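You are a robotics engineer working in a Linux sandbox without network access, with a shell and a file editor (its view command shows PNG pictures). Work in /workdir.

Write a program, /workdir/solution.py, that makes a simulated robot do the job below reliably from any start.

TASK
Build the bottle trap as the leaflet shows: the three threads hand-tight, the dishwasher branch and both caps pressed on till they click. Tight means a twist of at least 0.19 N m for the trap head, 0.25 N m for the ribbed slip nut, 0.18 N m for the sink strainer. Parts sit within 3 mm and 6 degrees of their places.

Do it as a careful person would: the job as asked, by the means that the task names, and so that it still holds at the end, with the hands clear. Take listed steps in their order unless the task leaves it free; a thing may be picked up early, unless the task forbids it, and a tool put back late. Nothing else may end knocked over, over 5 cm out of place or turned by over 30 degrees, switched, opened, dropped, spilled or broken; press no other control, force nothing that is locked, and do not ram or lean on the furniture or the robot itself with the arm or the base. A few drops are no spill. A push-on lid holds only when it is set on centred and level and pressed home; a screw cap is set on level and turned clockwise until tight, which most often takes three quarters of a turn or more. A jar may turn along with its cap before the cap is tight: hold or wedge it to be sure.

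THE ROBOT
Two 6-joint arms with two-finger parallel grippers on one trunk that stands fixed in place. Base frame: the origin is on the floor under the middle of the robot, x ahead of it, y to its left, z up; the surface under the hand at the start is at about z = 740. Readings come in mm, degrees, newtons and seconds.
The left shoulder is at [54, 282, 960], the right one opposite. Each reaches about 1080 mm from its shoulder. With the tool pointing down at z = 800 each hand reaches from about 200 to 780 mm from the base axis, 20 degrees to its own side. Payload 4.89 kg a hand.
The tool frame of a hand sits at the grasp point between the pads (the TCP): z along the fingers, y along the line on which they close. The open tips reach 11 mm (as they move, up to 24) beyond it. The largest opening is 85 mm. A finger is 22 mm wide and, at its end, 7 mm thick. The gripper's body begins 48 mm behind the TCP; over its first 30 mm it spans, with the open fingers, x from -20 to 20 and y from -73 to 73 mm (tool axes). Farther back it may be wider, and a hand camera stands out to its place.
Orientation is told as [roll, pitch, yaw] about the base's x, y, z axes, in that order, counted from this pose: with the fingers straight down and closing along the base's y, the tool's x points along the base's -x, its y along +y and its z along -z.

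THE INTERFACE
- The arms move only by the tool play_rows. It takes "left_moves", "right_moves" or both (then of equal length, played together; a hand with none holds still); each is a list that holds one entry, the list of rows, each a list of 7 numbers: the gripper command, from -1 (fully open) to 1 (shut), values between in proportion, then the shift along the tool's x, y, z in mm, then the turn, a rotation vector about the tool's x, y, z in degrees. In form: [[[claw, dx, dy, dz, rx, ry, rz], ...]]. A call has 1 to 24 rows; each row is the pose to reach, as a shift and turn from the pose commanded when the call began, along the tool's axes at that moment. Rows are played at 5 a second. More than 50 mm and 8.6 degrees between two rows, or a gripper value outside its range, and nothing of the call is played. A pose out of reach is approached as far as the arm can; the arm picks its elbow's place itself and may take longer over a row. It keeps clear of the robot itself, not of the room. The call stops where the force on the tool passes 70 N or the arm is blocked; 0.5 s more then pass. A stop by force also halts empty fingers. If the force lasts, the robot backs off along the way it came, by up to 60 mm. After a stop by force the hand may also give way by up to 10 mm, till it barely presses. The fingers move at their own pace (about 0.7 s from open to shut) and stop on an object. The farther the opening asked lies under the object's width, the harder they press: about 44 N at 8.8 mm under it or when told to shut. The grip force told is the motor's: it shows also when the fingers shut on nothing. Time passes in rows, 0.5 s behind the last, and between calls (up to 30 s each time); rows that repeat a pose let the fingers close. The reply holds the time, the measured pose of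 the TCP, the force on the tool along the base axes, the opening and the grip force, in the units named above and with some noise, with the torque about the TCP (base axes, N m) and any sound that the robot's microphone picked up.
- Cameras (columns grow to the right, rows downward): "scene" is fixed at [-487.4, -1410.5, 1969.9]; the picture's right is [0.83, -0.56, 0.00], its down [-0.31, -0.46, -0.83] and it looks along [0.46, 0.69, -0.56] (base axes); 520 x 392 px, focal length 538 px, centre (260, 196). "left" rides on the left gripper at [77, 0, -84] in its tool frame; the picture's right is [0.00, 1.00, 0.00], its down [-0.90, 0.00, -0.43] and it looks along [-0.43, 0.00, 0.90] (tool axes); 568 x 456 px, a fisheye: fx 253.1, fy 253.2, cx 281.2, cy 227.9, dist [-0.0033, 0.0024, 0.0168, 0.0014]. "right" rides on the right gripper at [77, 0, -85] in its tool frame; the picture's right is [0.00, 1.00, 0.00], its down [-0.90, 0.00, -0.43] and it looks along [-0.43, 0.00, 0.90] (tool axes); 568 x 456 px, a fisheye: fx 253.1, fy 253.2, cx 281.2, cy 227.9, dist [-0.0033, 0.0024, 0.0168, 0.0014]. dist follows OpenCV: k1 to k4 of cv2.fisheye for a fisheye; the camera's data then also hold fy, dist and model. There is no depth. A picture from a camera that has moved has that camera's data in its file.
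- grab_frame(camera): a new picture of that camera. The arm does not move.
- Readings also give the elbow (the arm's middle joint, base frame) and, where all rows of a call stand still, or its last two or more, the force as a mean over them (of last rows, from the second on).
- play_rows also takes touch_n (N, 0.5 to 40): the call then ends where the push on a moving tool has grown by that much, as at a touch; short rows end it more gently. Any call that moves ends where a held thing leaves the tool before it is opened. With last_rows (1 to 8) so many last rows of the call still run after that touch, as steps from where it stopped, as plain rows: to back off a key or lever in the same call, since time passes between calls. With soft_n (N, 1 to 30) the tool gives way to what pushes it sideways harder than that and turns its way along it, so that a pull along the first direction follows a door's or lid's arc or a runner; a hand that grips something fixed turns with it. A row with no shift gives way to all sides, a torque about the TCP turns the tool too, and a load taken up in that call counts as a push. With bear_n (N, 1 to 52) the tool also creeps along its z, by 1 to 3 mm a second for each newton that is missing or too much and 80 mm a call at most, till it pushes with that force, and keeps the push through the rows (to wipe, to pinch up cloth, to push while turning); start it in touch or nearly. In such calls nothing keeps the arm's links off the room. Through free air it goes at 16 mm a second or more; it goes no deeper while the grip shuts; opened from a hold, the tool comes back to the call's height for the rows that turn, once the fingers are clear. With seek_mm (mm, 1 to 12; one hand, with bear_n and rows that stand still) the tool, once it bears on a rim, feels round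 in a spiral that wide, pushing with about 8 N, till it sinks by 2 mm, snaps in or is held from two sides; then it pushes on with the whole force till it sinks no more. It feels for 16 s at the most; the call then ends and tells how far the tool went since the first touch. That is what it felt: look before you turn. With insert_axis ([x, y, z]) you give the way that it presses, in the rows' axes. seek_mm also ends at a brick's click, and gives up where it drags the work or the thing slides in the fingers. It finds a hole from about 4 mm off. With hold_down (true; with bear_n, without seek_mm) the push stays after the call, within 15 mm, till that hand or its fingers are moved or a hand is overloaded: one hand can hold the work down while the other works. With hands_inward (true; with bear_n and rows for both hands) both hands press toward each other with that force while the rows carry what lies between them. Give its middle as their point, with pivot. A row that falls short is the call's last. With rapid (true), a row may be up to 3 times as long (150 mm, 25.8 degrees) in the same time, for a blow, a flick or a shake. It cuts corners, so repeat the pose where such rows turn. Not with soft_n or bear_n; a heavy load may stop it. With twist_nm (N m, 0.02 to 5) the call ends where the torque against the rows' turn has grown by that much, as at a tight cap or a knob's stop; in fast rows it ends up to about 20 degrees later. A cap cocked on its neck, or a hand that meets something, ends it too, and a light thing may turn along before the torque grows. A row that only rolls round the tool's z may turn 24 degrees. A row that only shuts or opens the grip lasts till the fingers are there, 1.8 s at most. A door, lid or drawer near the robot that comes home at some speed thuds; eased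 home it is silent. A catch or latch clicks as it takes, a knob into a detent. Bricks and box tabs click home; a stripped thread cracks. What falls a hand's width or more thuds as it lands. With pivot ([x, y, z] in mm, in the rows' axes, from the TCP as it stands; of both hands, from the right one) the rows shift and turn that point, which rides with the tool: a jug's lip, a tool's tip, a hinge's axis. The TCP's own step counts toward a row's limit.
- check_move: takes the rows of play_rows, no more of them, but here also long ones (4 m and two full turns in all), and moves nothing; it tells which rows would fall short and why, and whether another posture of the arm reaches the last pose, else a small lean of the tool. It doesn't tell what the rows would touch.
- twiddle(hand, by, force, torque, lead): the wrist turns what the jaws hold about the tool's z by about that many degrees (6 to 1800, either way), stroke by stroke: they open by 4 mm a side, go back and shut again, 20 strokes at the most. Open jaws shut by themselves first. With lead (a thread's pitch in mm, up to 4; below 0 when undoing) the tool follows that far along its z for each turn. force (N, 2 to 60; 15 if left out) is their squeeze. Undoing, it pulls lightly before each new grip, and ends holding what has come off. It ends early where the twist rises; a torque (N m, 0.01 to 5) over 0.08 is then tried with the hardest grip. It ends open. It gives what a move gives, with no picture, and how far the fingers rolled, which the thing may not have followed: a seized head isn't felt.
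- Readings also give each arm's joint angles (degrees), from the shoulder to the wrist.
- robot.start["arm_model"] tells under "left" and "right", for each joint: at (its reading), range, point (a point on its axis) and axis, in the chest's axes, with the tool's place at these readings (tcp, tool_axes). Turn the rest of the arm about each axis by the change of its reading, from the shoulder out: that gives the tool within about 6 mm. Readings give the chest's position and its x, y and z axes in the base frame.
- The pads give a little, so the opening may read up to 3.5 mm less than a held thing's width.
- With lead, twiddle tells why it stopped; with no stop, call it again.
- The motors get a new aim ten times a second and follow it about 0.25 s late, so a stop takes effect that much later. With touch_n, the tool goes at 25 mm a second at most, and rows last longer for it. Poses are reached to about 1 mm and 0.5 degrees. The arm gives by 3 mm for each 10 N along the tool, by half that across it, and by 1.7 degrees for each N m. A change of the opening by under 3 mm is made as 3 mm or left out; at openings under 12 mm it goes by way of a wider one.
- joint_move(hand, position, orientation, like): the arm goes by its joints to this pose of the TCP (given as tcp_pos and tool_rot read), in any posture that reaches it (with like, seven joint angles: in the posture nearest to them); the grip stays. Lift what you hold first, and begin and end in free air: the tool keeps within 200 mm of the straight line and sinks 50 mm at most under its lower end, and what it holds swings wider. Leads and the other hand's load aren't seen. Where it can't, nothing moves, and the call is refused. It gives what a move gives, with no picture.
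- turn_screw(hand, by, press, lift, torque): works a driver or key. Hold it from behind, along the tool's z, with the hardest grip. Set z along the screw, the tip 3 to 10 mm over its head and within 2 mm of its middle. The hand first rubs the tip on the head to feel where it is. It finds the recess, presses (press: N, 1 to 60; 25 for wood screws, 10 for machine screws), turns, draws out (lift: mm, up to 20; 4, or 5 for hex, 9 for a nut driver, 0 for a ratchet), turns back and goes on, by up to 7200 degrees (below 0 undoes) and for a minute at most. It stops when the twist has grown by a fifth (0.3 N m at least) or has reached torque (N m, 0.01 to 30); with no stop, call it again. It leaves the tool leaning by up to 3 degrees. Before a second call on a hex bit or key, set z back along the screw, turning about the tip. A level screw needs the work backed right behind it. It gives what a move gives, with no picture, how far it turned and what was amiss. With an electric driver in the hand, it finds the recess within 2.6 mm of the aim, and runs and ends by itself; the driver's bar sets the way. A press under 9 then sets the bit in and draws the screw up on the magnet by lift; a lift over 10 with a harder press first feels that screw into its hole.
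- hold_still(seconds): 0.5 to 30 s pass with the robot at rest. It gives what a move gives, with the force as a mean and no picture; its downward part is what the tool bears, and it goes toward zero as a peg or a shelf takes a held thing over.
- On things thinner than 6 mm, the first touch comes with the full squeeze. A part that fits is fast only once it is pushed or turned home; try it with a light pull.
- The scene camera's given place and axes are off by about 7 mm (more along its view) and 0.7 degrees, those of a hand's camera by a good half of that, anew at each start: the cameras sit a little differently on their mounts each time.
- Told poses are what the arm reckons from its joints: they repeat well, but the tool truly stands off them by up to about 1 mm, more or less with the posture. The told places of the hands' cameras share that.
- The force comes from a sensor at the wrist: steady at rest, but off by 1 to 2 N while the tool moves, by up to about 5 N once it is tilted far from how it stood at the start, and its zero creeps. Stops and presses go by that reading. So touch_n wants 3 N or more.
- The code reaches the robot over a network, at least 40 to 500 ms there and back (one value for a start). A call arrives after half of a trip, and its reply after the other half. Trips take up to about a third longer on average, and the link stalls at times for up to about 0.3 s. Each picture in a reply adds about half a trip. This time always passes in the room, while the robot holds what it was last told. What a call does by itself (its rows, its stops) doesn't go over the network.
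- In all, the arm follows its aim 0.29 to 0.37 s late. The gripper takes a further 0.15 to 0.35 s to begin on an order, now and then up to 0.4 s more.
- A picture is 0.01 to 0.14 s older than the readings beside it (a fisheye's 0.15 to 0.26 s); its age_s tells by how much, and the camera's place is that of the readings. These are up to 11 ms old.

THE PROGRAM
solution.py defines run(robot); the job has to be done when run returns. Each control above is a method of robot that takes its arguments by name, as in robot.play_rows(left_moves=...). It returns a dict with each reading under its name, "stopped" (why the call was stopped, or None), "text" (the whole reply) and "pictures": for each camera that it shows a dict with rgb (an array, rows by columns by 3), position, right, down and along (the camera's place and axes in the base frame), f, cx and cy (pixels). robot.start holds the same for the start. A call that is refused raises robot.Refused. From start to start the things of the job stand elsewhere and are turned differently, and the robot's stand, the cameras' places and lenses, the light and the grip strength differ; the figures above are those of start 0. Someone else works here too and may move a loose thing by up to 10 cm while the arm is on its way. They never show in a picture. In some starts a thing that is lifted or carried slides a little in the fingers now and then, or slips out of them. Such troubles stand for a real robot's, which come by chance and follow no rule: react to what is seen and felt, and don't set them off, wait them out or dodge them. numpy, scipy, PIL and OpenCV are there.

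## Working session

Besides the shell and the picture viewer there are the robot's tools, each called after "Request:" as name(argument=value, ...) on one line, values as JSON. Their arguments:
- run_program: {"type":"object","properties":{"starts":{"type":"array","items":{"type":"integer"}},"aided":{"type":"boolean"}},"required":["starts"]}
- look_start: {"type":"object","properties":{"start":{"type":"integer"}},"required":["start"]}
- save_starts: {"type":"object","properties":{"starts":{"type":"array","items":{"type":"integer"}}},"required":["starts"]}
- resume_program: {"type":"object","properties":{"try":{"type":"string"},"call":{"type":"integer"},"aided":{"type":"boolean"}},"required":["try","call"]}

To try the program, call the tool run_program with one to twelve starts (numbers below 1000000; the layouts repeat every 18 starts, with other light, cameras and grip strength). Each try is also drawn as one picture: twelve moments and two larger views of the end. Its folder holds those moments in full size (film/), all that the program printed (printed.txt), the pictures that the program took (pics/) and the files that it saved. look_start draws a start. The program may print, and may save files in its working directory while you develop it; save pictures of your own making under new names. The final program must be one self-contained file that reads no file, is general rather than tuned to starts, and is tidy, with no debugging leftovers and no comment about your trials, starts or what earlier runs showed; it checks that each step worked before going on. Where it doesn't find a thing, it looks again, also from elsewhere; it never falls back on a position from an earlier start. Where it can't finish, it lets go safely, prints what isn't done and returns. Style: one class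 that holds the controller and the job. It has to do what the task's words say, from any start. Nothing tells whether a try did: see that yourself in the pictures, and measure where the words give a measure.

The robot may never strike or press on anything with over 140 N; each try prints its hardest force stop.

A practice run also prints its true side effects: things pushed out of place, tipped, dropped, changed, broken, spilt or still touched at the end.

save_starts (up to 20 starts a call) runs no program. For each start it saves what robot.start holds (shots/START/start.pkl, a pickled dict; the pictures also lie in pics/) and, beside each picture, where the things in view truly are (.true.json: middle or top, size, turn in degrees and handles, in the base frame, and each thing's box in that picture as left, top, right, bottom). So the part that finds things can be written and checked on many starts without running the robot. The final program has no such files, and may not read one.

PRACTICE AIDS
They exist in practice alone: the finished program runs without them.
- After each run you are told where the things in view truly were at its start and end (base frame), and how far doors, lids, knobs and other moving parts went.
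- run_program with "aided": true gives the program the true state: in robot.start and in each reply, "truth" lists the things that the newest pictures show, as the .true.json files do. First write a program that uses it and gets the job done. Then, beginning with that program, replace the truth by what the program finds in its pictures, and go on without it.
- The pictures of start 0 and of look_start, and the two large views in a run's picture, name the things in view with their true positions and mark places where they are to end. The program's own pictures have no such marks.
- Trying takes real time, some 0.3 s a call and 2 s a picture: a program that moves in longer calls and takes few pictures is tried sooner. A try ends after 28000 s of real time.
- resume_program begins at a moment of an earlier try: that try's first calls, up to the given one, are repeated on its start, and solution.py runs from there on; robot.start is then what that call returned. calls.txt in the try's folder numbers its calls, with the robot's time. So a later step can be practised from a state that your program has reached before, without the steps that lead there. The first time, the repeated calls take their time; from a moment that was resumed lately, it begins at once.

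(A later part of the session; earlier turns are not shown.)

Request:
run_program(starts=[180,194,185,197], aided=true)

```text
start 180: the program ran to its end; ended at 1166 s after 717 calls; force stops 0; side effects: none; picture: runs/023_start180/film.png
truly, at the start (base frame, mm): catch cup middle [507.0, 309.0, 785.0], turned 24.0 degrees; bowl seal middle [445.0, 400.0, 763.0], turned -90.0 degrees; vent float middle [685.0, 401.0, 764.0], turned 49.0 degrees; dip tube middle [541.0, -319.0, 756.0], turned -180.0 degrees; slip washer middle [435.0, 10.0, 764.0], turned -90.0 degrees; strainer gasket middle [535.0, -150.0, 763.0], turned -90.0 degrees; strainer insert middle [606.0, -58.0, 770.0], turned 10.0 degrees; trap head middle [536.0, 435.0, 775.0], turned 105.0 degrees; vent cap middle [631.0, 344.0, 765.0], turned -127.0 degrees; ribbed slip nut middle [417.0, -65.0, 763.0], turned -35.0 degrees; dishwasher branch middle [531.0, -15.0, 779.0], turned 75.0 degrees; spigot cap middle [429.0, -216.0, 750.0], turned -71.0 degrees; sink strainer middle [635.0, 10.0, 772.0], turned -90.0 degrees; yellow dish towel middle [770.0, -341.0, 769.0], its own corners [[883.0, -394.0, 746.0], [785.0, -349.0, 741.0], [692.0, -293.0, 741.0], [800.0, -279.0, 741.0]], 16% lying open; trap bowl stand middle [585.0, 150.0, 791.0], turned -90.0 degrees; trap parts board middle [640.0, 150.0, 761.0], turned -90.0 degrees
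truly, at the end (base frame, mm): catch cup middle [585.0, 150.0, 807.0], turned -116.0 degrees; bowl seal middle [599.0, 232.0, 764.0], turned 110.0 degrees; vent float middle [685.0, 401.0, 764.0], turned 49.0 degrees; dip tube middle [541.0, -319.0, 756.0], turned -180.0 degrees; slip washer middle [435.0, 10.0, 764.0], turned -90.0 degrees; strainer gasket middle [535.0, -150.0, 763.0], turned -90.0 degrees; strainer insert middle [606.0, -58.0, 770.0], turned 10.0 degrees; trap head middle [536.0, 435.0, 775.0], turned 105.0 degrees; vent cap middle [631.0, 344.0, 765.0], turned -127.0 degrees; ribbed slip nut middle [417.0, -65.0, 763.0], turned -35.0 degrees; dishwasher branch middle [531.0, -15.0, 779.0], turned 75.0 degrees; spigot cap middle [429.0, -216.0, 750.0], turned -71.0 degrees; sink strainer middle [635.0, 10.0, 772.0], turned -90.0 degrees
The bowl seal: it does not show in the hand as it was taken.
The bowl seal: it is not to be found.
The bowl seal: it is not to be found.
The bowl seal: it is not to be found.
The bowl seal: it is not to be found.
The bowl seal: it is not to be found.
Stopped: the bowl seal would not go on.
Not done: bowl seal, trap head, vent float, vent cap, dip tube, slip washer, ribbed slip nut, dishwasher branch, spigot cap, strainer gasket, sink strainer, strainer insert.

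start 194: the program ran to its end; ended at 1429 s after 735 calls; force stops 0; side effects: none; picture: runs/023_start194/film.png
truly, at the start (base frame, mm): catch cup middle [699.0, 122.0, 785.0], turned 156.0 degrees; bowl seal middle [495.0, 250.0, 763.0], turned -90.0 degrees; vent float middle [552.0, 164.0, 764.0], turned 35.0 degrees; dip tube middle [606.0, -375.0, 822.0], turned 21.0 degrees; slip washer middle [485.0, -140.0, 764.0], turned -90.0 degrees; strainer gasket middle [585.0, -300.0, 763.0], turned -90.0 degrees; strainer insert middle [685.0, -220.0, 770.0], turned -90.0 degrees; trap head middle [595.0, 248.0, 789.0], turned -90.0 degrees; vent cap middle [526.0, 337.0, 765.0], turned -159.0 degrees; ribbed slip nut middle [477.0, -234.0, 763.0], turned 79.0 degrees; dishwasher branch middle [498.0, -49.0, 779.0], turned -63.0 degrees; spigot cap middle [676.0, -377.0, 750.0], turned 52.0 degrees; sink strainer middle [683.0, -121.0, 772.0], turned 95.0 degrees; yellow dish towel middle [820.0, -491.0, 769.0], its own corners [[933.0, -545.0, 746.0], [835.0, -499.0, 741.0], [741.0, -443.0, 741.0], [850.0, -430.0, 741.0]], 16% lying open; trap bowl stand middle [635.0, 0.0, 791.0], turned -90.0 degrees; trap parts board middle [690.0, 0.0, 761.0], turned -90.0 degrees
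truly, at the end (base frame, mm): dip tube middle [636.0, 0.0, 859.0], turned -176.0 degrees; slip washer middle [635.0, 1.0, 898.0], turned 28.0 degrees; strainer gasket middle [585.0, -300.0, 763.0], turned -90.0 degrees; strainer insert middle [685.0, -220.0, 770.0], turned -90.0 degrees; trap head middle [635.0, -31.0, 857.0], turned -90.0 degrees; vent cap middle [636.0, -64.0, 893.0], turned -158.0 degrees; ribbed slip nut middle [635.0, 0.0, 896.0], turned -74.0 degrees; dishwasher branch middle [634.0, 20.0, 951.0], turned -87.0 degrees; spigot cap middle [502.0, -230.0, 762.0], turned -172.0 degrees; sink strainer middle [470.0, 91.0, 772.0], turned 90.0 degrees
The sink strainer: it slipped out of the fingers.
The dip tube is not home yet.
The dip tube is not home yet.
The dip tube: it has slid in the fingers.
The dip tube is not home yet.
The dip tube: it has slid in the fingers.
The spigot cap: it has slid in the fingers.
The spigot cap: it has slid in the fingers.
The spigot cap: it has slid in the fingers.
The spigot cap: it has slid in the fingers.
The spigot cap: it has slid in the fingers.
The spigot cap: it slipped out of the fingers.
Stopped: the spigot cap would not go on.
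Not done: spigot cap, strainer gasket, sink strainer, strainer insert.

start 185: the program ran to its end; ended at 1532 s after 811 calls; force stops 0; side effects: none; picture: runs/023_start185/film.png
truly, at the start (base frame, mm): catch cup middle [527.0, 114.0, 785.0], turned 162.0 degrees; bowl seal middle [445.0, 250.0, 763.0], turned -90.0 degrees; vent float middle [642.0, 200.0, 764.0], turned 118.0 degrees; dip tube middle [558.0, -373.0, 822.0], turned -107.0 degrees; slip washer middle [435.0, -140.0, 764.0], turned -90.0 degrees; strainer gasket middle [535.0, -300.0, 763.0], turned -90.0 degrees; strainer insert middle [424.0, -209.0, 770.0], turned 66.0 degrees; trap head middle [449.0, 354.0, 772.0], turned -152.0 degrees; vent cap middle [626.0, 376.0, 755.0], turned -11.0 degrees; ribbed slip nut middle [420.0, 18.0, 763.0], turned 75.0 degrees; dishwasher branch middle [535.0, -190.0, 779.0], turned -90.0 degrees; spigot cap middle [460.0, -400.0, 750.0], turned -96.0 degrees; sink strainer middle [635.0, -140.0, 772.0], turned -90.0 degrees; yellow dish towel middle [770.0, -491.0, 769.0], its own corners [[883.0, -544.0, 746.0], [785.0, -499.0, 741.0], [692.0, -443.0, 741.0], [800.0, -429.0, 741.0]], 16% lying open; trap bowl stand middle [585.0, 0.0, 791.0], turned -90.0 degrees; leaflet middle [789.0, 0.0, 885.0], turned -90.0 degrees
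truly, at the end (base frame, mm): catch cup middle [587.0, -2.0, 807.0], turned -115.0 degrees; dip tube middle [587.0, -1.0, 859.0], turned 39.0 degrees; slip washer middle [588.0, -2.0, 898.0], turned 132.0 degrees; strainer gasket middle [587.0, -2.0, 972.0], turned 143.0 degrees; strainer insert middle [587.0, -2.0, 996.0], turned 68.0 degrees; trap head middle [586.0, -33.0, 857.0], turned -92.0 degrees; vent cap middle [585.0, -65.0, 893.0], turned 9.0 degrees; ribbed slip nut middle [587.0, -1.0, 896.0], turned 158.0 degrees; dishwasher branch middle [586.0, 19.0, 951.0], turned -88.0 degrees; spigot cap middle [585.0, 55.0, 972.0], turned -137.0 degrees; sink strainer middle [587.0, -1.0, 979.0], turned -71.0 degrees
The bowl seal: it does not show in the hand as it was taken.
The vent cap: it has slid in the fingers.
The spigot cap: it has slid in the fingers.
The strainer gasket: it does not show in the hand as it was taken.
The bottle trap is built.

start 197: the program ran to its end; ended at 1490 s after 695 calls; force stops 0; side effects: none; picture: runs/023_start197/film.png
truly, at the start (base frame, mm): catch cup middle [568.0, 183.0, 785.0], turned 66.0 degrees; bowl seal middle [595.0, 400.0, 763.0], turned -90.0 degrees; vent float middle [823.0, 386.0, 764.0], turned 60.0 degrees; dip tube middle [768.0, -189.0, 834.0], turned 31.0 degrees; slip washer middle [585.0, 10.0, 764.0], turned -90.0 degrees; strainer gasket middle [685.0, -150.0, 763.0], turned -90.0 degrees; strainer insert middle [565.0, 96.0, 770.0], turned -117.0 degrees; trap head middle [759.0, 424.0, 775.0], turned -96.0 degrees; vent cap middle [718.0, 516.0, 758.0], turned -12.0 degrees; ribbed slip nut middle [601.0, -72.0, 763.0], turned 4.0 degrees; dishwasher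 branch middle [685.0, -40.0, 779.0], turned -90.0 degrees; spigot cap middle [536.0, -183.0, 762.0], turned -155.0 degrees; sink strainer middle [780.0, 25.0, 772.0], turned -116.0 degrees; trap bowl stand middle [735.0, 150.0, 791.0], turned -90.0 degrees; trap parts board middle [790.0, 150.0, 761.0], turned -90.0 degrees; leaflet middle [939.0, 150.0, 885.0], turned -90.0 degrees
truly, at the end (base frame, mm): dip tube middle [768.0, -44.0, 834.0], turned 33.0 degrees; slip washer middle [585.0, 10.0, 764.0], turned -90.0 degrees; strainer gasket middle [685.0, -150.0, 763.0], turned -90.0 degrees; strainer insert middle [565.0, 96.0, 770.0], turned -117.0 degrees; trap head middle [735.0, 118.0, 857.0], turned -90.0 degrees; vent cap middle [735.0, 86.0, 893.0], turned -63.0 degrees; ribbed slip nut middle [601.0, -72.0, 763.0], turned 3.0 degrees; dishwasher branch middle [685.0, -40.0, 779.0], turned -90.0 degrees; spigot cap middle [536.0, -183.0, 762.0], turned -155.0 degrees; sink strainer middle [585.0, 209.0, 772.0], turned -122.0 degrees
The catch cup: it slipped out of the fingers.
The catch cup: it is not on the trap.
The bowl seal: it does not show in the hand as it was taken.
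The bowl seal: it does not show in the hand as it was taken.
The vent cap: it has slid in the fingers.
The dip tube: its seat is out of reach.
The dip tube: its seat is out of reach.
The dip tube: its seat is out of reach.
The dip tube: its seat is out of reach.
The dip tube: its seat is out of reach.
The dip tube: its seat is out of reach.
Stopped: the dip tube would not go on.
Not done: dip tube, slip washer, ribbed slip nut, dishwasher branch, spigot cap, strainer gasket, sink strainer, strainer insert.
```

```bash
cd /workdir; for s in 185 194; do echo $s; cut -c1-170 runs/023_start$s/log.txt | grep -v "grip room"; done
```

```text
185
survey 52 S 585.2,-1.2,752.0 -0.0 1.9,4.6,1.2,-0.6,-0.0,-0.4 2.2,4.3,-3.7,0.1,-0.1,0.2 missing []
== catch cup call 52 pic 14 t=70.5
  located q=0.78+0.67 err=0.2,-0.9,-0.1 t0/0
  lineup held d=0.1,-0.1,0.0 tilt=0.0 true d=1,1,0 t0 seat d=-0.1,0.3 sup=0.66,0.76,0.89,0.84 tint=0.58
  lowered z=22.1 want 22 touch F=0.7,-0.7,0.6 
  inspect True d=-0.4,2.7,-0.3 t=2.2 sup=0.84 tint=0.93 err=0.5,-0.5,-0.0 t0/0 [774.0, 840.0]
== bowl seal call 82 pic 20 t=145.1
  located q=0.62+0.71 err=0.2,-0.7,0.6 t0/0
  lineup held d=0.0,0.0,0.0 tilt=0.0 true d=287,148,96 t0 seat d=0.0,0.0 sup=0.85,0.72,0.21,0.20 tint=-0.34
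!! The bowl seal: it does not show in the hand as it was taken.
  put down bowl seal -140,250,9 lean 0 dz=8.5
  located q=0.75+0.75 err=-0.1,-0.9,0.4 t0/0
  lineup held d=-1.8,-0.5,-0.0 tilt=0.0 true d=1,-0,-1 t1 seat d=0.2,0.1 sup=0.74,0.75,0.89,0.83 tint=1.00
  lowered z=84.7 want 78 free F=0.1,-0.4,0.5 
  inspect True d=-1.2,0.9,0.9 t=0.2 sup=0.89 tint=0.62 err=0.1,-1.3,0.2 t0/0 [830.0, 836.0]
== trap head call 136 pic 30 t=235.5
  located q=0.67+0.69 err=0.9,-1.3,0.8 t113/113 y-151.4/-152.0
  put down trap head -29,285,-0 lean 0 dz=0.6
  located q=0.60+0.75 err=0.4,-1.4,0.2 t0/0 y-90.0/-90.0
  lineup held d=0.1,0.5,0.0 tilt=0.0 true d=1,-0,0 t0 seat d=-0.4,0.1 sup=0.80,0.80,0.90,0.79 tint=0.30
  lowered z=83.6 want 74 touch F=0.1,-0.8,-0.8 
  lowered z=83.2 want 74 touch F=-0.2,-0.3,-1.0 
  lowered z=74.4 want 74 touch F=3.7,-0.7,-1.0 
  stroke 71 tot 1061 stop Mz=-0.17 z=69.0
  stroke 21 tot 1082 stop Mz=-0.26 z=67.8
  inspect True d=0.1,-0.0,0.6 t=0.2 sup=0.74 tint=0.26 err=0.3,-0.7,0.1 t0/0 y-89.9/-90.0 [820.0, 894.0]
== vent float call 232 pic 39 t=431.4
  located q=0.85+0.80 err=0.4,-0.6,0.6 t0/0
  lineup held d=-0.9,-0.2,0.0 tilt=0.0 true d=0,0,1 t0 seat d=0.0,-0.0 sup=0.87,0.87,0.79,0.84 tint=0.81
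  lowered z=123.6 want 123 touch F=0.4,0.3,1.1 
  inspect True d=0.1,-0.5,0.9 t=1.4 sup=0.73 tint=0.91 err=0.1,-1.7,0.0 t0/0 [875.0, 899.0]
== vent cap call 262 pic 45 t=481.4
  located q=0.61+0.62 err=-0.2,-0.6,1.5 t87/89
  put down vent cap 0,315,-0 lean 0 dz=0.6
  located q=0.73+0.62 err=0.2,-1.4,0.2 t0/0
  lineup held d=-2.3,-0.3,-0.0 tilt=0.0 true d=-1,0,-0 t1 seat d=0.0,0.0 sup=0.63,0.57,0.55,0.58 tint=0.91
!! The vent cap: it has slid in the fingers.
  put down vent cap 0,315,-0 lean 0 dz=0.1
  located q=0.81+0.58 err=0.2,-1.0,0.2 t0/0
  lineup held d=-2.0,-0.2,-0.0 tilt=0.0 true d=-1,-0,-0 t0 seat d=0.3,0.5 sup=0.55,0.58,0.74,0.65 tint=0.95
  lowered z=129.4 want 129.7 touch F=0.4,-0.4,1.2 
  push True tips=141.2
  inspect True d=-0.6,0.5,1.2 t=1.3 sup=0.74 tint=0.79 err=-0.0,-1.2,0.1 t0/0 [880.0, 906.0]
== dip tube call 353 pic 60 t=646.2
  located q=0.62+0.86 err=-0.8,-0.6,0.7 t0/0
  lineup held d=1.8,-0.1,0.0 tilt=0.1 true d=1,-1,0 t0 seat d=-1.4,0.3 sup=0.62,0.66,0.78,0.70 tint=0.55
  lowered z=25.0 want 25 touch F=0.0,-0.9,0.6 
  inspect True d=0.7,1.6,0.3 t=0.8 sup=0.68 tint=0.50 err=-0.5,-0.2,0.5 t0/0 [777.0, 942.0]
== slip washer call 386 pic 66 t=708.1
  located q=0.80+0.86 err=-0.8,-0.5,0.6 t0/0
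  lineup held d=1.7,0.3,0.0 tilt=0.0 true d=2,-0,0 t0 seat d=0.3,0.5 sup=0.60,0.61,0.85,0.86 tint=0.47
  lowered z=142.3 want 142 touch F=-1.1,-0.5,0.8 
  inspect True d=0.0,-0.6,1.0 t=2.0 sup=0.78 tint=0.54 err=-1.3,-0.4,0.0 t0/0 [894.0, 902.0]
== ribbed slip nut call 418 pic 72 t=768.9
  located q=0.81+0.70 err=-1.0,-0.8,0.1 t0/0
  lineup held d=-1.8,0.9,0.0 tilt=0.0 true d=-1,0,0 t1 seat d=-0.6,0.0 sup=0.64,0.67,0.84,0.84 tint=0.76
  lowered z=138.9 want 139 touch F=0.2,-0.6,0.7 
  stroke 1 tot 1081 stop Mz=-0.17 z=133.0
  stroke 5 tot 1086 stop Mz=-0.03 z=133.2
  inspect True d=1.3,-1.4,-0.1 t=1.0 sup=0.58 tint=0.68 err=-1.0,-0.9,-0.0 t0/0 [885.0, 907.0]
== dishwasher branch call 489 pic 78 t=907.1
  located q=0.58+0.70 err=-0.6,-0.1,0.5 t0/0 y89.7/-90.0
  lineup held d=-0.7,0.7,-0.0 tilt=0.0 true d=-1,-0,1 t0 seat d=2.5,-1.0 sup=0.69,0.71,0.72,0.72 tint=0.77
  lowered z=174.0 want 173.2 touch F=-0.1,-0.4,0.3 
  push True tips=212.1
  inspect True d=-0.0,-0.6,0.3 t=0.5 sup=0.66 tint=0.84 err=-1.3,-0.7,0.0 t0/0 y92.5/-87.0 [924.0, 978.0]
== spigot cap call 527 pic 84 t=974.2
  located q=0.68+0.65 err=-0.5,-0.1,1.9 t179/180
  put down spigot cap -157,-320,12 lean 90 dz=0.1
  located q=0.82+0.63 err=-0.7,-0.2,-0.1 t93/90
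  put down spigot cap -164,-316,2 lean 10 dz=-0.4
  located q=0.81+0.74 err=-0.8,-0.7,0.3 t0/0
  lineup held d=3.0,-0.2,0.0 tilt=0.0 true d=1,-0,1 t0 seat d=0.0,0.0 sup=0.76,0.70,0.44,0.40 tint=0.99
!! The spigot cap: it has slid in the fingers.
  put down spigot cap -165,-315,0 lean 0 dz=0.9
  located q=0.78+0.71 err=-0.9,-0.5,0.3 t0/0
  lineup held d=1.3,0.0,0.0 tilt=0.0 true d=-0,-0,0 t1 seat d=0.2,0.5 sup=0.54,0.52,0.78,0.77 tint=0.96
  lowered z=211.7 want 212 touch F=-0.6,-0.4,1.3 
  push True tips=219.0
  inspect True d=-0.4,-0.7,0.6 t=2.0 sup=0.70 tint=0.93 err=-1.3,-1.0,0.1 t0/0 [962.0, 982.0]
== strainer gasket call 637 pic 102 t=1200.5
  located q=0.72+0.83 err=-0.5,-0.8,0.8 t0/0
  lineup held d=0.0,0.0,0.0 tilt=0.0 true d=233,-233,234 t0 seat d=0.0,0.0 sup=0.71,0.80,0.33,0.32 tint=-1.00
!! The strainer gasket: it does not show in the hand as it was taken.
  put down strainer gasket -51,-300,8 lean 0 dz=-5.8
  located q=0.84+0.83 err=-0.7,-0.6,0.8 t0/0
  lineup held d=1.2,0.2,0.0 tilt=0.0 true d=1,0,1 t3 seat d=-0.2,-0.5 sup=0.54,0.64,0.76,0.74 tint=0.98
  lowered z=220.5 want 216 free F=-0.5,-0.7,0.5 
  push False tips=222.8
  push False tips=222.8
  inspect True d=-0.7,-0.4,0.7 t=0.3 sup=0.79 tint=0.99 err=-0.7,-0.7,-0.4 t0/0 [968.0, 975.0]
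== sink strainer call 703 pic 112 t=1313.2
  located q=0.54+0.52 err=-0.8,-0.7,0.5 t0/0
  lineup held d=-1.0,0.2,0.0 tilt=0.0 true d=-1,0,0 t0 seat d=-0.5,0.2 sup=0.48,0.51,0.70,0.63 tint=0.44
  lowered z=213.7 want 213 touch F=-0.3,-0.8,-0.8 
  stroke 90 tot 1080 stop Mz=-0.04 z=208.0
  stroke 6 tot 1086 stop Mz=0.01 z=207.2
  inspect True d=-0.2,0.1,-0.0 t=0.9 sup=0.60 tint=0.33 err=-0.6,-0.5,-0.0 t0/0 [959.0, 999.0]
== strainer insert call 781 pic 118 t=1477.4
  located q=0.78+0.71 err=-0.7,-0.6,0.2 t0/0
  lineup held d=0.1,0.2,0.0 tilt=0.0 true d=-0,-0,0 t1 seat d=1.0,-0.3 sup=0.61,0.61,0.57,0.55 tint=0.55
  lowered z=226.0 want 226 touch F=-0.5,0.0,1.3 
  inspect True d=-0.6,-0.9,0.3 t=0.8 sup=0.61 tint=0.95 err=-0.7,-0.5,0.3 t0/0 [978.0, 1015.0]
!! The bottle trap is built.
end 811 1532.5 cpu 117
194
survey 52 S 635.1,-0.0,752.0 0.0 3.7,2.9,3.4,0.0,-0.2,0.3 6.5,3.4,-0.5,0.0,-0.1,0.1 missing []
== catch cup call 52 pic 14 t=76.4
  located q=0.68+0.73 err=-0.1,0.1,0.2 t0/0
  lineup held d=-0.3,-0.5,0.0 tilt=0.0 true d=1,-0,1 t1 seat d=0.2,0.0 sup=0.66,0.77,0.91,0.86 tint=0.52
  lowered z=22.9 want 22 touch F=0.1,0.0,0.3 
  inspect True d=-0.5,2.4,0.3 t=2.2 sup=0.80 tint=0.90 err=0.3,0.3,0.0 t0/0 [774.0, 840.0]
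== bowl seal call 82 pic 20 t=154.4
  located q=0.61+0.67 err=-0.0,0.0,0.7 t0/0
  lineup held d=-1.5,-0.1,-0.0 tilt=0.0 true d=-0,-0,-0 t1 seat d=0.2,-0.1 sup=0.71,0.72,0.92,0.89 tint=1.00
  lowered z=83.5 want 78 free F=0.2,0.7,-0.2 
  inspect True d=-0.9,0.8,1.1 t=0.4 sup=0.79 tint=0.52 err=1.1,0.3,0.2 t0/0 [830.0, 836.0]
  located q=0.73+0.49 err=0.9,-0.1,0.2 t0/0
   STOP 128 stopped in row 6 (right hand): the held thing left the tool; the commanded pose is now the measured one
   HEARD 128 : thud
!! The sink strainer: it slipped out of the fingers.
  located q=0.65+0.48 err=1.0,-0.1,0.2 t0/0
  put down sink strainer -165,90,-0 lean 0 dz=0.6
== trap head call 152 pic 32 t=283.5
  located q=0.63+0.77 err=-0.0,0.3,0.5 t0/0 y-90.0/-90.0
  lineup held d=1.9,-0.1,0.0 tilt=0.0 true d=1,-0,2 t2 seat d=-0.5,0.3 sup=0.58,0.66,0.90,0.87 tint=0.31
  lowered z=74.8 want 74 touch F=1.4,5.9,-4.0 
  stroke 72 tot 1061 stop Mz=-0.04 z=68.8
  stroke 19 tot 1081 stop Mz=-0.36 z=68.8
  inspect True d=0.1,-0.0,0.3 t=0.2 sup=0.77 tint=0.46 err=0.4,0.1,0.1 t0/0 y-89.8/-90.0 [820.0, 894.0]
== vent float call 222 pic 38 t=436.9
  located q=0.84+0.80 err=0.3,0.2,0.7 t0/0
  lineup held d=-0.7,-0.1,-0.0 tilt=0.0 true d=0,-0,0 t0 seat d=0.0,-0.1 sup=0.78,0.80,0.83,0.83 tint=0.85
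  lowered z=123.6 want 123 touch F=1.0,0.2,0.5 
  inspect True d=-0.8,-0.4,1.2 t=0.5 sup=0.75 tint=0.95 err=0.2,-0.4,0.1 t0/0 [875.0, 899.0]
== vent cap call 252 pic 44 t=490.4
  located q=0.74+0.61 err=0.3,-0.3,0.4 t0/0
  lineup held d=-1.1,0.2,0.0 tilt=0.0 true d=-0,0,1 t0 seat d=0.3,0.4 sup=0.59,0.62,0.78,0.69 tint=0.93
  lowered z=129.6 want 129.7 touch F=0.2,0.5,1.0 
  push True tips=141.2
  inspect True d=-0.5,0.4,0.8 t=2.1 sup=0.70 tint=0.88 err=0.7,-0.3,0.1 t0/0 [880.0, 906.0]
== dip tube call 287 pic 50 t=549.8
  located q=0.66+0.82 err=0.8,-0.0,0.6 t0/0
  lineup held d=-1.8,-0.6,0.0 tilt=0.4 true d=-1,0,1 t0 seat d=1.0,-0.0 sup=0.66,0.66,0.72,0.71 tint=0.77
  lowered z=25.3 want 25 touch F=-0.5,-0.1,-0.2 
  inspect False d=-1.6,2.6,0.1 t=0.9 sup=0.71 tint=0.67 err=0.4,1.2,0.5 t1/0 [777.0, 942.0]
!! The dip tube is not home yet.
  lineup held d=-3.4,-0.7,-0.0 tilt=1.0 true d=-1,1,0 t1 seat d=0.1,-0.2 sup=0.67,0.70,0.75,0.72 tint=0.76
  lowered z=24.7 want 25 touch F=0.1,-0.4,-1.2 
  inspect False d=2.6,-1.1,0.0 t=1.1 sup=0.73 tint=0.80 err=2.5,-0.0,0.5 t1/0 [777.0, 942.0]
!! The dip tube is not home yet.
  lineup held d=-4.8,-0.5,-0.0 tilt=0.5 true d=-2,1,-0 t1 seat d=0.0,0.0 sup=0.68,0.79,0.61,0.62 tint=0.80
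!! The dip tube: it has slid in the fingers.
  put down dip tube -15,150,-0 lean 0 dz=-0.3
  located q=0.54+0.77 err=1.5,0.3,0.6 t0/0
  lineup held d=-1.2,0.8,0.0 tilt=0.1 true d=-1,1,1 t0 seat d=-0.1,0.4 sup=0.58,0.59,0.73,0.68 tint=0.79
  lowered z=25.2 want 25 touch F=0.8,-0.1,-0.5 
  inspect False d=2.8,-1.3,0.2 t=1.1 sup=0.69 tint=0.80 err=2.2,-0.1,0.7 t1/0 [777.0, 942.0]
!! The dip tube is not home yet.
  lineup held d=-5.2,0.7,-0.0 tilt=0.8 true d=-2,1,0 t2 seat d=0.0,0.0 sup=0.66,0.76,0.62,0.61 tint=0.76
!! The dip tube: it has slid in the fingers.
  put down dip tube -15,150,-0 lean 0 dz=0.0
  located q=0.56+0.76 err=1.2,-0.6,0.5 t0/0
  lineup held d=-1.2,0.1,0.0 tilt=0.1 true d=-1,1,0 t0 seat d=0.6,-0.1 sup=0.69,0.70,0.69,0.67 tint=0.79
  lowered z=24.9 want 25 touch F=0.2,0.2,0.7 
  inspect True d=0.3,0.2,0.4 t=0.2 sup=0.69 tint=0.77 err=0.7,0.1,0.5 t0/0 [777.0, 942.0]
== slip washer call 444 pic 76 t=863.5
  located q=0.76+0.86 err=1.1,-0.2,0.4 t0/0
  lineup held d=-0.6,0.0,0.0 tilt=0.0 true d=0,0,1 t0 seat d=0.4,0.2 sup=0.56,0.60,0.82,0.82 tint=0.35
  lowered z=142.5 want 142 touch F=0.4,-0.1,0.4 
  inspect True d=0.3,-0.1,0.5 t=0.8 sup=0.64 tint=0.63 err=1.3,-0.7,0.0 t0/0 [894.0, 902.0]
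== ribbed slip nut call 476 pic 82 t=927.5
  located q=0.77+0.74 err=1.0,-0.1,-0.0 t0/0
  lineup held d=-0.1,-0.3,0.0 tilt=0.0 true d=-0,-0,-0 t0 seat d=-0.8,-0.3 sup=0.55,0.64,0.80,0.80 tint=0.96
  lowered z=138.9 want 139 touch F=0.3,-0.3,0.0 
  stroke 88 tot 1078 stop Mz=-0.12 z=132.5
  stroke 6 tot 1084 stop Mz=-0.03 z=132.7
  inspect True d=0.5,0.2,-0.8 t=0.9 sup=0.62 tint=0.87 err=1.3,-0.2,-0.0 t0/0 [885.0, 907.0]
== dishwasher branch call 547 pic 88 t=1080.0
  located q=0.78+0.68 err=1.0,-0.0,0.4 t0/0 y116.6/-63.0
  lineup held d=-0.3,-0.2,0.0 tilt=0.0 true d=-1,1,1 t0 seat d=0.3,0.7 sup=0.61,0.67,0.72,0.73 tint=0.89
  lowered z=174.4 want 173.2 touch F=0.4,-0.2,-0.1 
  push True tips=212.4
  inspect True d=1.0,-0.6,0.2 t=0.1 sup=0.68 tint=0.94 err=1.5,0.5,0.0 t0/0 y92.9/-87.0 [924.0, 978.0]
== spigot cap call 585 pic 94 t=1150.8
  located q=0.73+0.66 err=0.5,-0.3,0.1 t0/0
  lineup held d=-1.5,0.1,0.2 tilt=4.4 true d=0,0,0 t0 seat d=0.0,0.0 sup=0.58,0.68,0.48,0.66 tint=0.97
!! The spigot cap: it has slid in the fingers.
  put down spigot cap -165,-270,-0 lean 0 dz=1.0
  located q=0.75+0.68 err=0.9,-0.0,0.1 t0/0
  lineup held d=-2.6,0.3,0.2 tilt=4.6 true d=-1,1,1 t0 seat d=0.0,0.0 sup=0.87,0.73,0.51,0.62 tint=0.99
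!! The spigot cap: it has slid in the fingers.
  put down spigot cap -165,-270,-0 lean 0 dz=0.9
  located q=0.76+0.67 err=1.1,-0.7,0.2 t0/0
  lineup held d=-1.6,0.0,0.2 tilt=4.3 true d=-0,0,1 t0 seat d=0.0,0.0 sup=0.88,0.67,0.46,0.64 tint=0.99
!! The spigot cap: it has slid in the fingers.
  put down spigot cap -165,-270,-0 lean 0 dz=0.9
  located q=0.76+0.69 err=0.9,0.5,0.2 t0/0
  lineup held d=-2.3,-0.1,0.3 tilt=4.4 true d=0,1,1 t1 seat d=0.0,0.0 sup=0.87,0.73,0.45,0.64 tint=0.97
!! The spigot cap: it has slid in the fingers.
  put down spigot cap -165,-270,-0 lean 0 dz=0.7
  located q=0.76+0.66 err=0.9,-0.2,0.0 t0/0
  lineup held d=-0.8,-0.0,0.2 tilt=4.3 true d=1,0,0 t1 seat d=0.0,0.0 sup=0.88,0.68,0.49,0.67 tint=0.98
!! The spigot cap: it has slid in the fingers.
  put down spigot cap -165,-270,-0 lean 0 dz=-1.1
  located q=0.75+0.66 err=1.2,-0.5,0.3 t0/0
   STOP 731 stopped in row 14 (right hand): the held thing left the tool; the commanded pose is now the measured one
   HEARD 731 : thud
!! The spigot cap: it slipped out of the fingers.
!! Stopped: the spigot cap would not go on.
!! Not done: spigot cap, strainer gasket, sink strainer, strainer insert.
end 735 1429.0 cpu 90
```

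```bash
cd /workdir; for s in 180 197; do echo $s; cut -c1-170 runs/023_start$s/log.txt | grep -v "grip room" | head -48; done
```

```text
180
survey 52 S 585.5,149.2,752.0 -0.0 -3.3,0.2,-3.4,-0.0,0.1,-0.0 0.4,-1.8,-1.7,-0.3,0.1,0.6 missing []
== catch cup call 52 pic 14 t=75.5
  located q=0.85+0.67 err=0.6,-0.5,-0.3 t0/0
  lineup held d=-1.5,-1.1,0.0 tilt=0.0 true d=-0,-0,0 t0 seat d=0.1,-0.1 sup=0.69,0.86,0.95,0.94 tint=0.49
  lowered z=22.0 want 22 touch F=-0.3,0.9,1.4 
  inspect True d=-1.7,0.5,0.1 t=1.0 sup=0.71 tint=0.79 err=-0.3,-1.0,0.0 t0/0 [774.0, 840.0]
== bowl seal call 82 pic 20 t=152.2
  located q=0.70+0.83 err=-0.0,-0.6,0.3 t0/0
  lineup held d=0.0,0.0,0.0 tilt=0.0 true d=49,84,95 t157 seat d=0.0,0.0 sup=0.09,0.83,0.11,0.13 tint=-0.38
!! The bowl seal: it does not show in the hand as it was taken.
  put down bowl seal -141,250,8 lean 0 dz=-3.3
!! The bowl seal: it is not to be found.
!! The bowl seal: it is not to be found.
!! The bowl seal: it is not to be found.
!! The bowl seal: it is not to be found.
!! The bowl seal: it is not to be found.
!! Stopped: the bowl seal would not go on.
!! Not done: bowl seal, trap head, vent float, vent cap, dip tube, slip washer, ribbed slip nut, dishwasher branch, spigot cap, strainer gasket, sink strainer, strainer i
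end 717 1166.4 cpu 62
197
survey 52 S 735.3,149.5,752.0 0.2 3.8,1.0,-1.9,-0.3,0.0,0.0 2.0,0.9,1.1,-0.2,0.3,-0.4 missing []
== catch cup call 52 pic 14 t=88.2
  located q=0.76+0.70 err=0.6,-0.5,0.2 t0/0
   STOP 73 stopped in row 10 (left hand): the held thing left the tool; the commanded pose is now the measured one
   HEARD 73 : thud
!! The catch cup: it slipped out of the fingers.
!! The catch cup: it is not on the trap.
  located q=0.86+0.65 err=0.4,0.6,-0.6 t90/90
  put down catch cup -76,150,0 lean 0 dz=0.7
  located q=0.84+0.74 err=0.8,0.2,-0.2 t0/0
  lineup held d=-0.8,-0.9,0.0 tilt=0.0 true d=0,-1,1 t0 seat d=0.3,-0.1 sup=0.62,0.80,0.92,0.89 tint=0.56
  lowered z=22.7 want 22 touch F=-0.2,0.3,1.4 
  inspect True d=-0.4,2.0,-0.2 t=2.3 sup=0.74 tint=0.78 err=0.0,0.1,-0.0 t0/0 [774.0, 840.0]
== bowl seal call 163 pic 38 t=334.6
  located q=0.69+0.69 err=0.3,0.0,0.4 t0/0
  lineup held d=0.0,0.0,0.0 tilt=0.0 true d=240,206,96 t0 seat d=0.0,0.0 sup=0.07,0.67,0.15,0.18 tint=-0.39
!! The bowl seal: it does not show in the hand as it was taken.
  put down bowl seal -140,251,8 lean 0 dz=-2.8
  located q=0.70+0.72 err=-0.2,-0.2,0.3 t0/0
  lineup held d=0.0,0.0,0.0 tilt=0.0 true d=240,205,97 t0 seat d=0.0,0.0 sup=0.54,0.76,0.19,0.19 tint=-0.39
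!! The bowl seal: it does not show in the hand as it was taken.
  put down bowl seal -141,250,8 lean 0 dz=-2.8
  located q=0.72+0.70 err=0.2,-0.8,0.3 t0/0
  lineup held d=-1.2,-0.6,0.0 tilt=0.0 true d=-0,-0,-0 t0 seat d=-0.0,0.3 sup=0.69,0.75,0.90,0.84 tint=1.00
  lowered z=84.5 want 78 free F=-0.3,-0.1,0.2 
  inspect True d=-1.0,-0.0,0.7 t=0.3 sup=0.78 tint=0.71 err=0.5,-0.6,0.2 t0/0 [830.0, 836.0]
  located q=0.72+0.56 err=0.3,-0.1,0.4 t0/0
  put down sink strainer -150,60,-0 lean 0 dz=0.5
== trap head call 268 pic 55 t=556.4
  located q=0.76+0.68 err=0.5,-0.1,0.7 t96/96 y-95.7/-96.0
  put down trap head -15,195,-0 lean 0 dz=1.4
  located q=0.58+0.75 err=0.2,-0.2,0.4 t0/0 y-30.9/-31.0
  lineup held d=-0.6,-0.2,0.0 tilt=0.0 true d=0,-0,1 t0 seat d=-0.2,0.5 sup=0.78,0.79,0.90,0.82 tint=0.35
  lowered z=82.9 want 74 touch F=-0.2,0.2,-1.6 
  lowered z=83.2 want 74 touch F=0.0,0.2,-1.3 
  lowered z=74.6 want 74 touch F=2.6,-1.8,-2.4 
  stroke 71 tot 1060 stop Mz=-0.11 z=69.3
  stroke 21 tot 1081 stop Mz=-0.13 z=68.7
  inspect True d=-0.2,-0.2,0.4 t=0.3 sup=0.76 tint=0.55 err=0.4,-0.0,0.1 t0/0 y-89.7/-90.0 [820.0, 894.0]
== vent float call 361 pic 64 t=767.7
  located q=0.77+0.82 err=0.2,-0.1,0.6 t0/0
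  lineup held d=0.1,-0.7,0.0 tilt=0.0 true d=1,-0,1 t1 seat d=0.1,-0.2 sup=0.77,0.78,0.79,0.85 tint=0.80
  lowered z=124.1 want 123 touch F=-0.4,0.2,1.6 
  inspect True d=0.1,-0.9,1.0 t=0.7 sup=0.79 tint=0.82 err=0.7,-0.7,0.1 t0/0 [875.0, 899.0]
== vent cap call 390 pic 70 t=825.9
  located q=0.65+0.34 err=-1.6,1.2,-3.3 t83/27
  put down vent cap -31,315,-0 lean 0 dz=6.2
  located q=0.81+0.68 err=0.5,-0.6,0.7 t89/90
```

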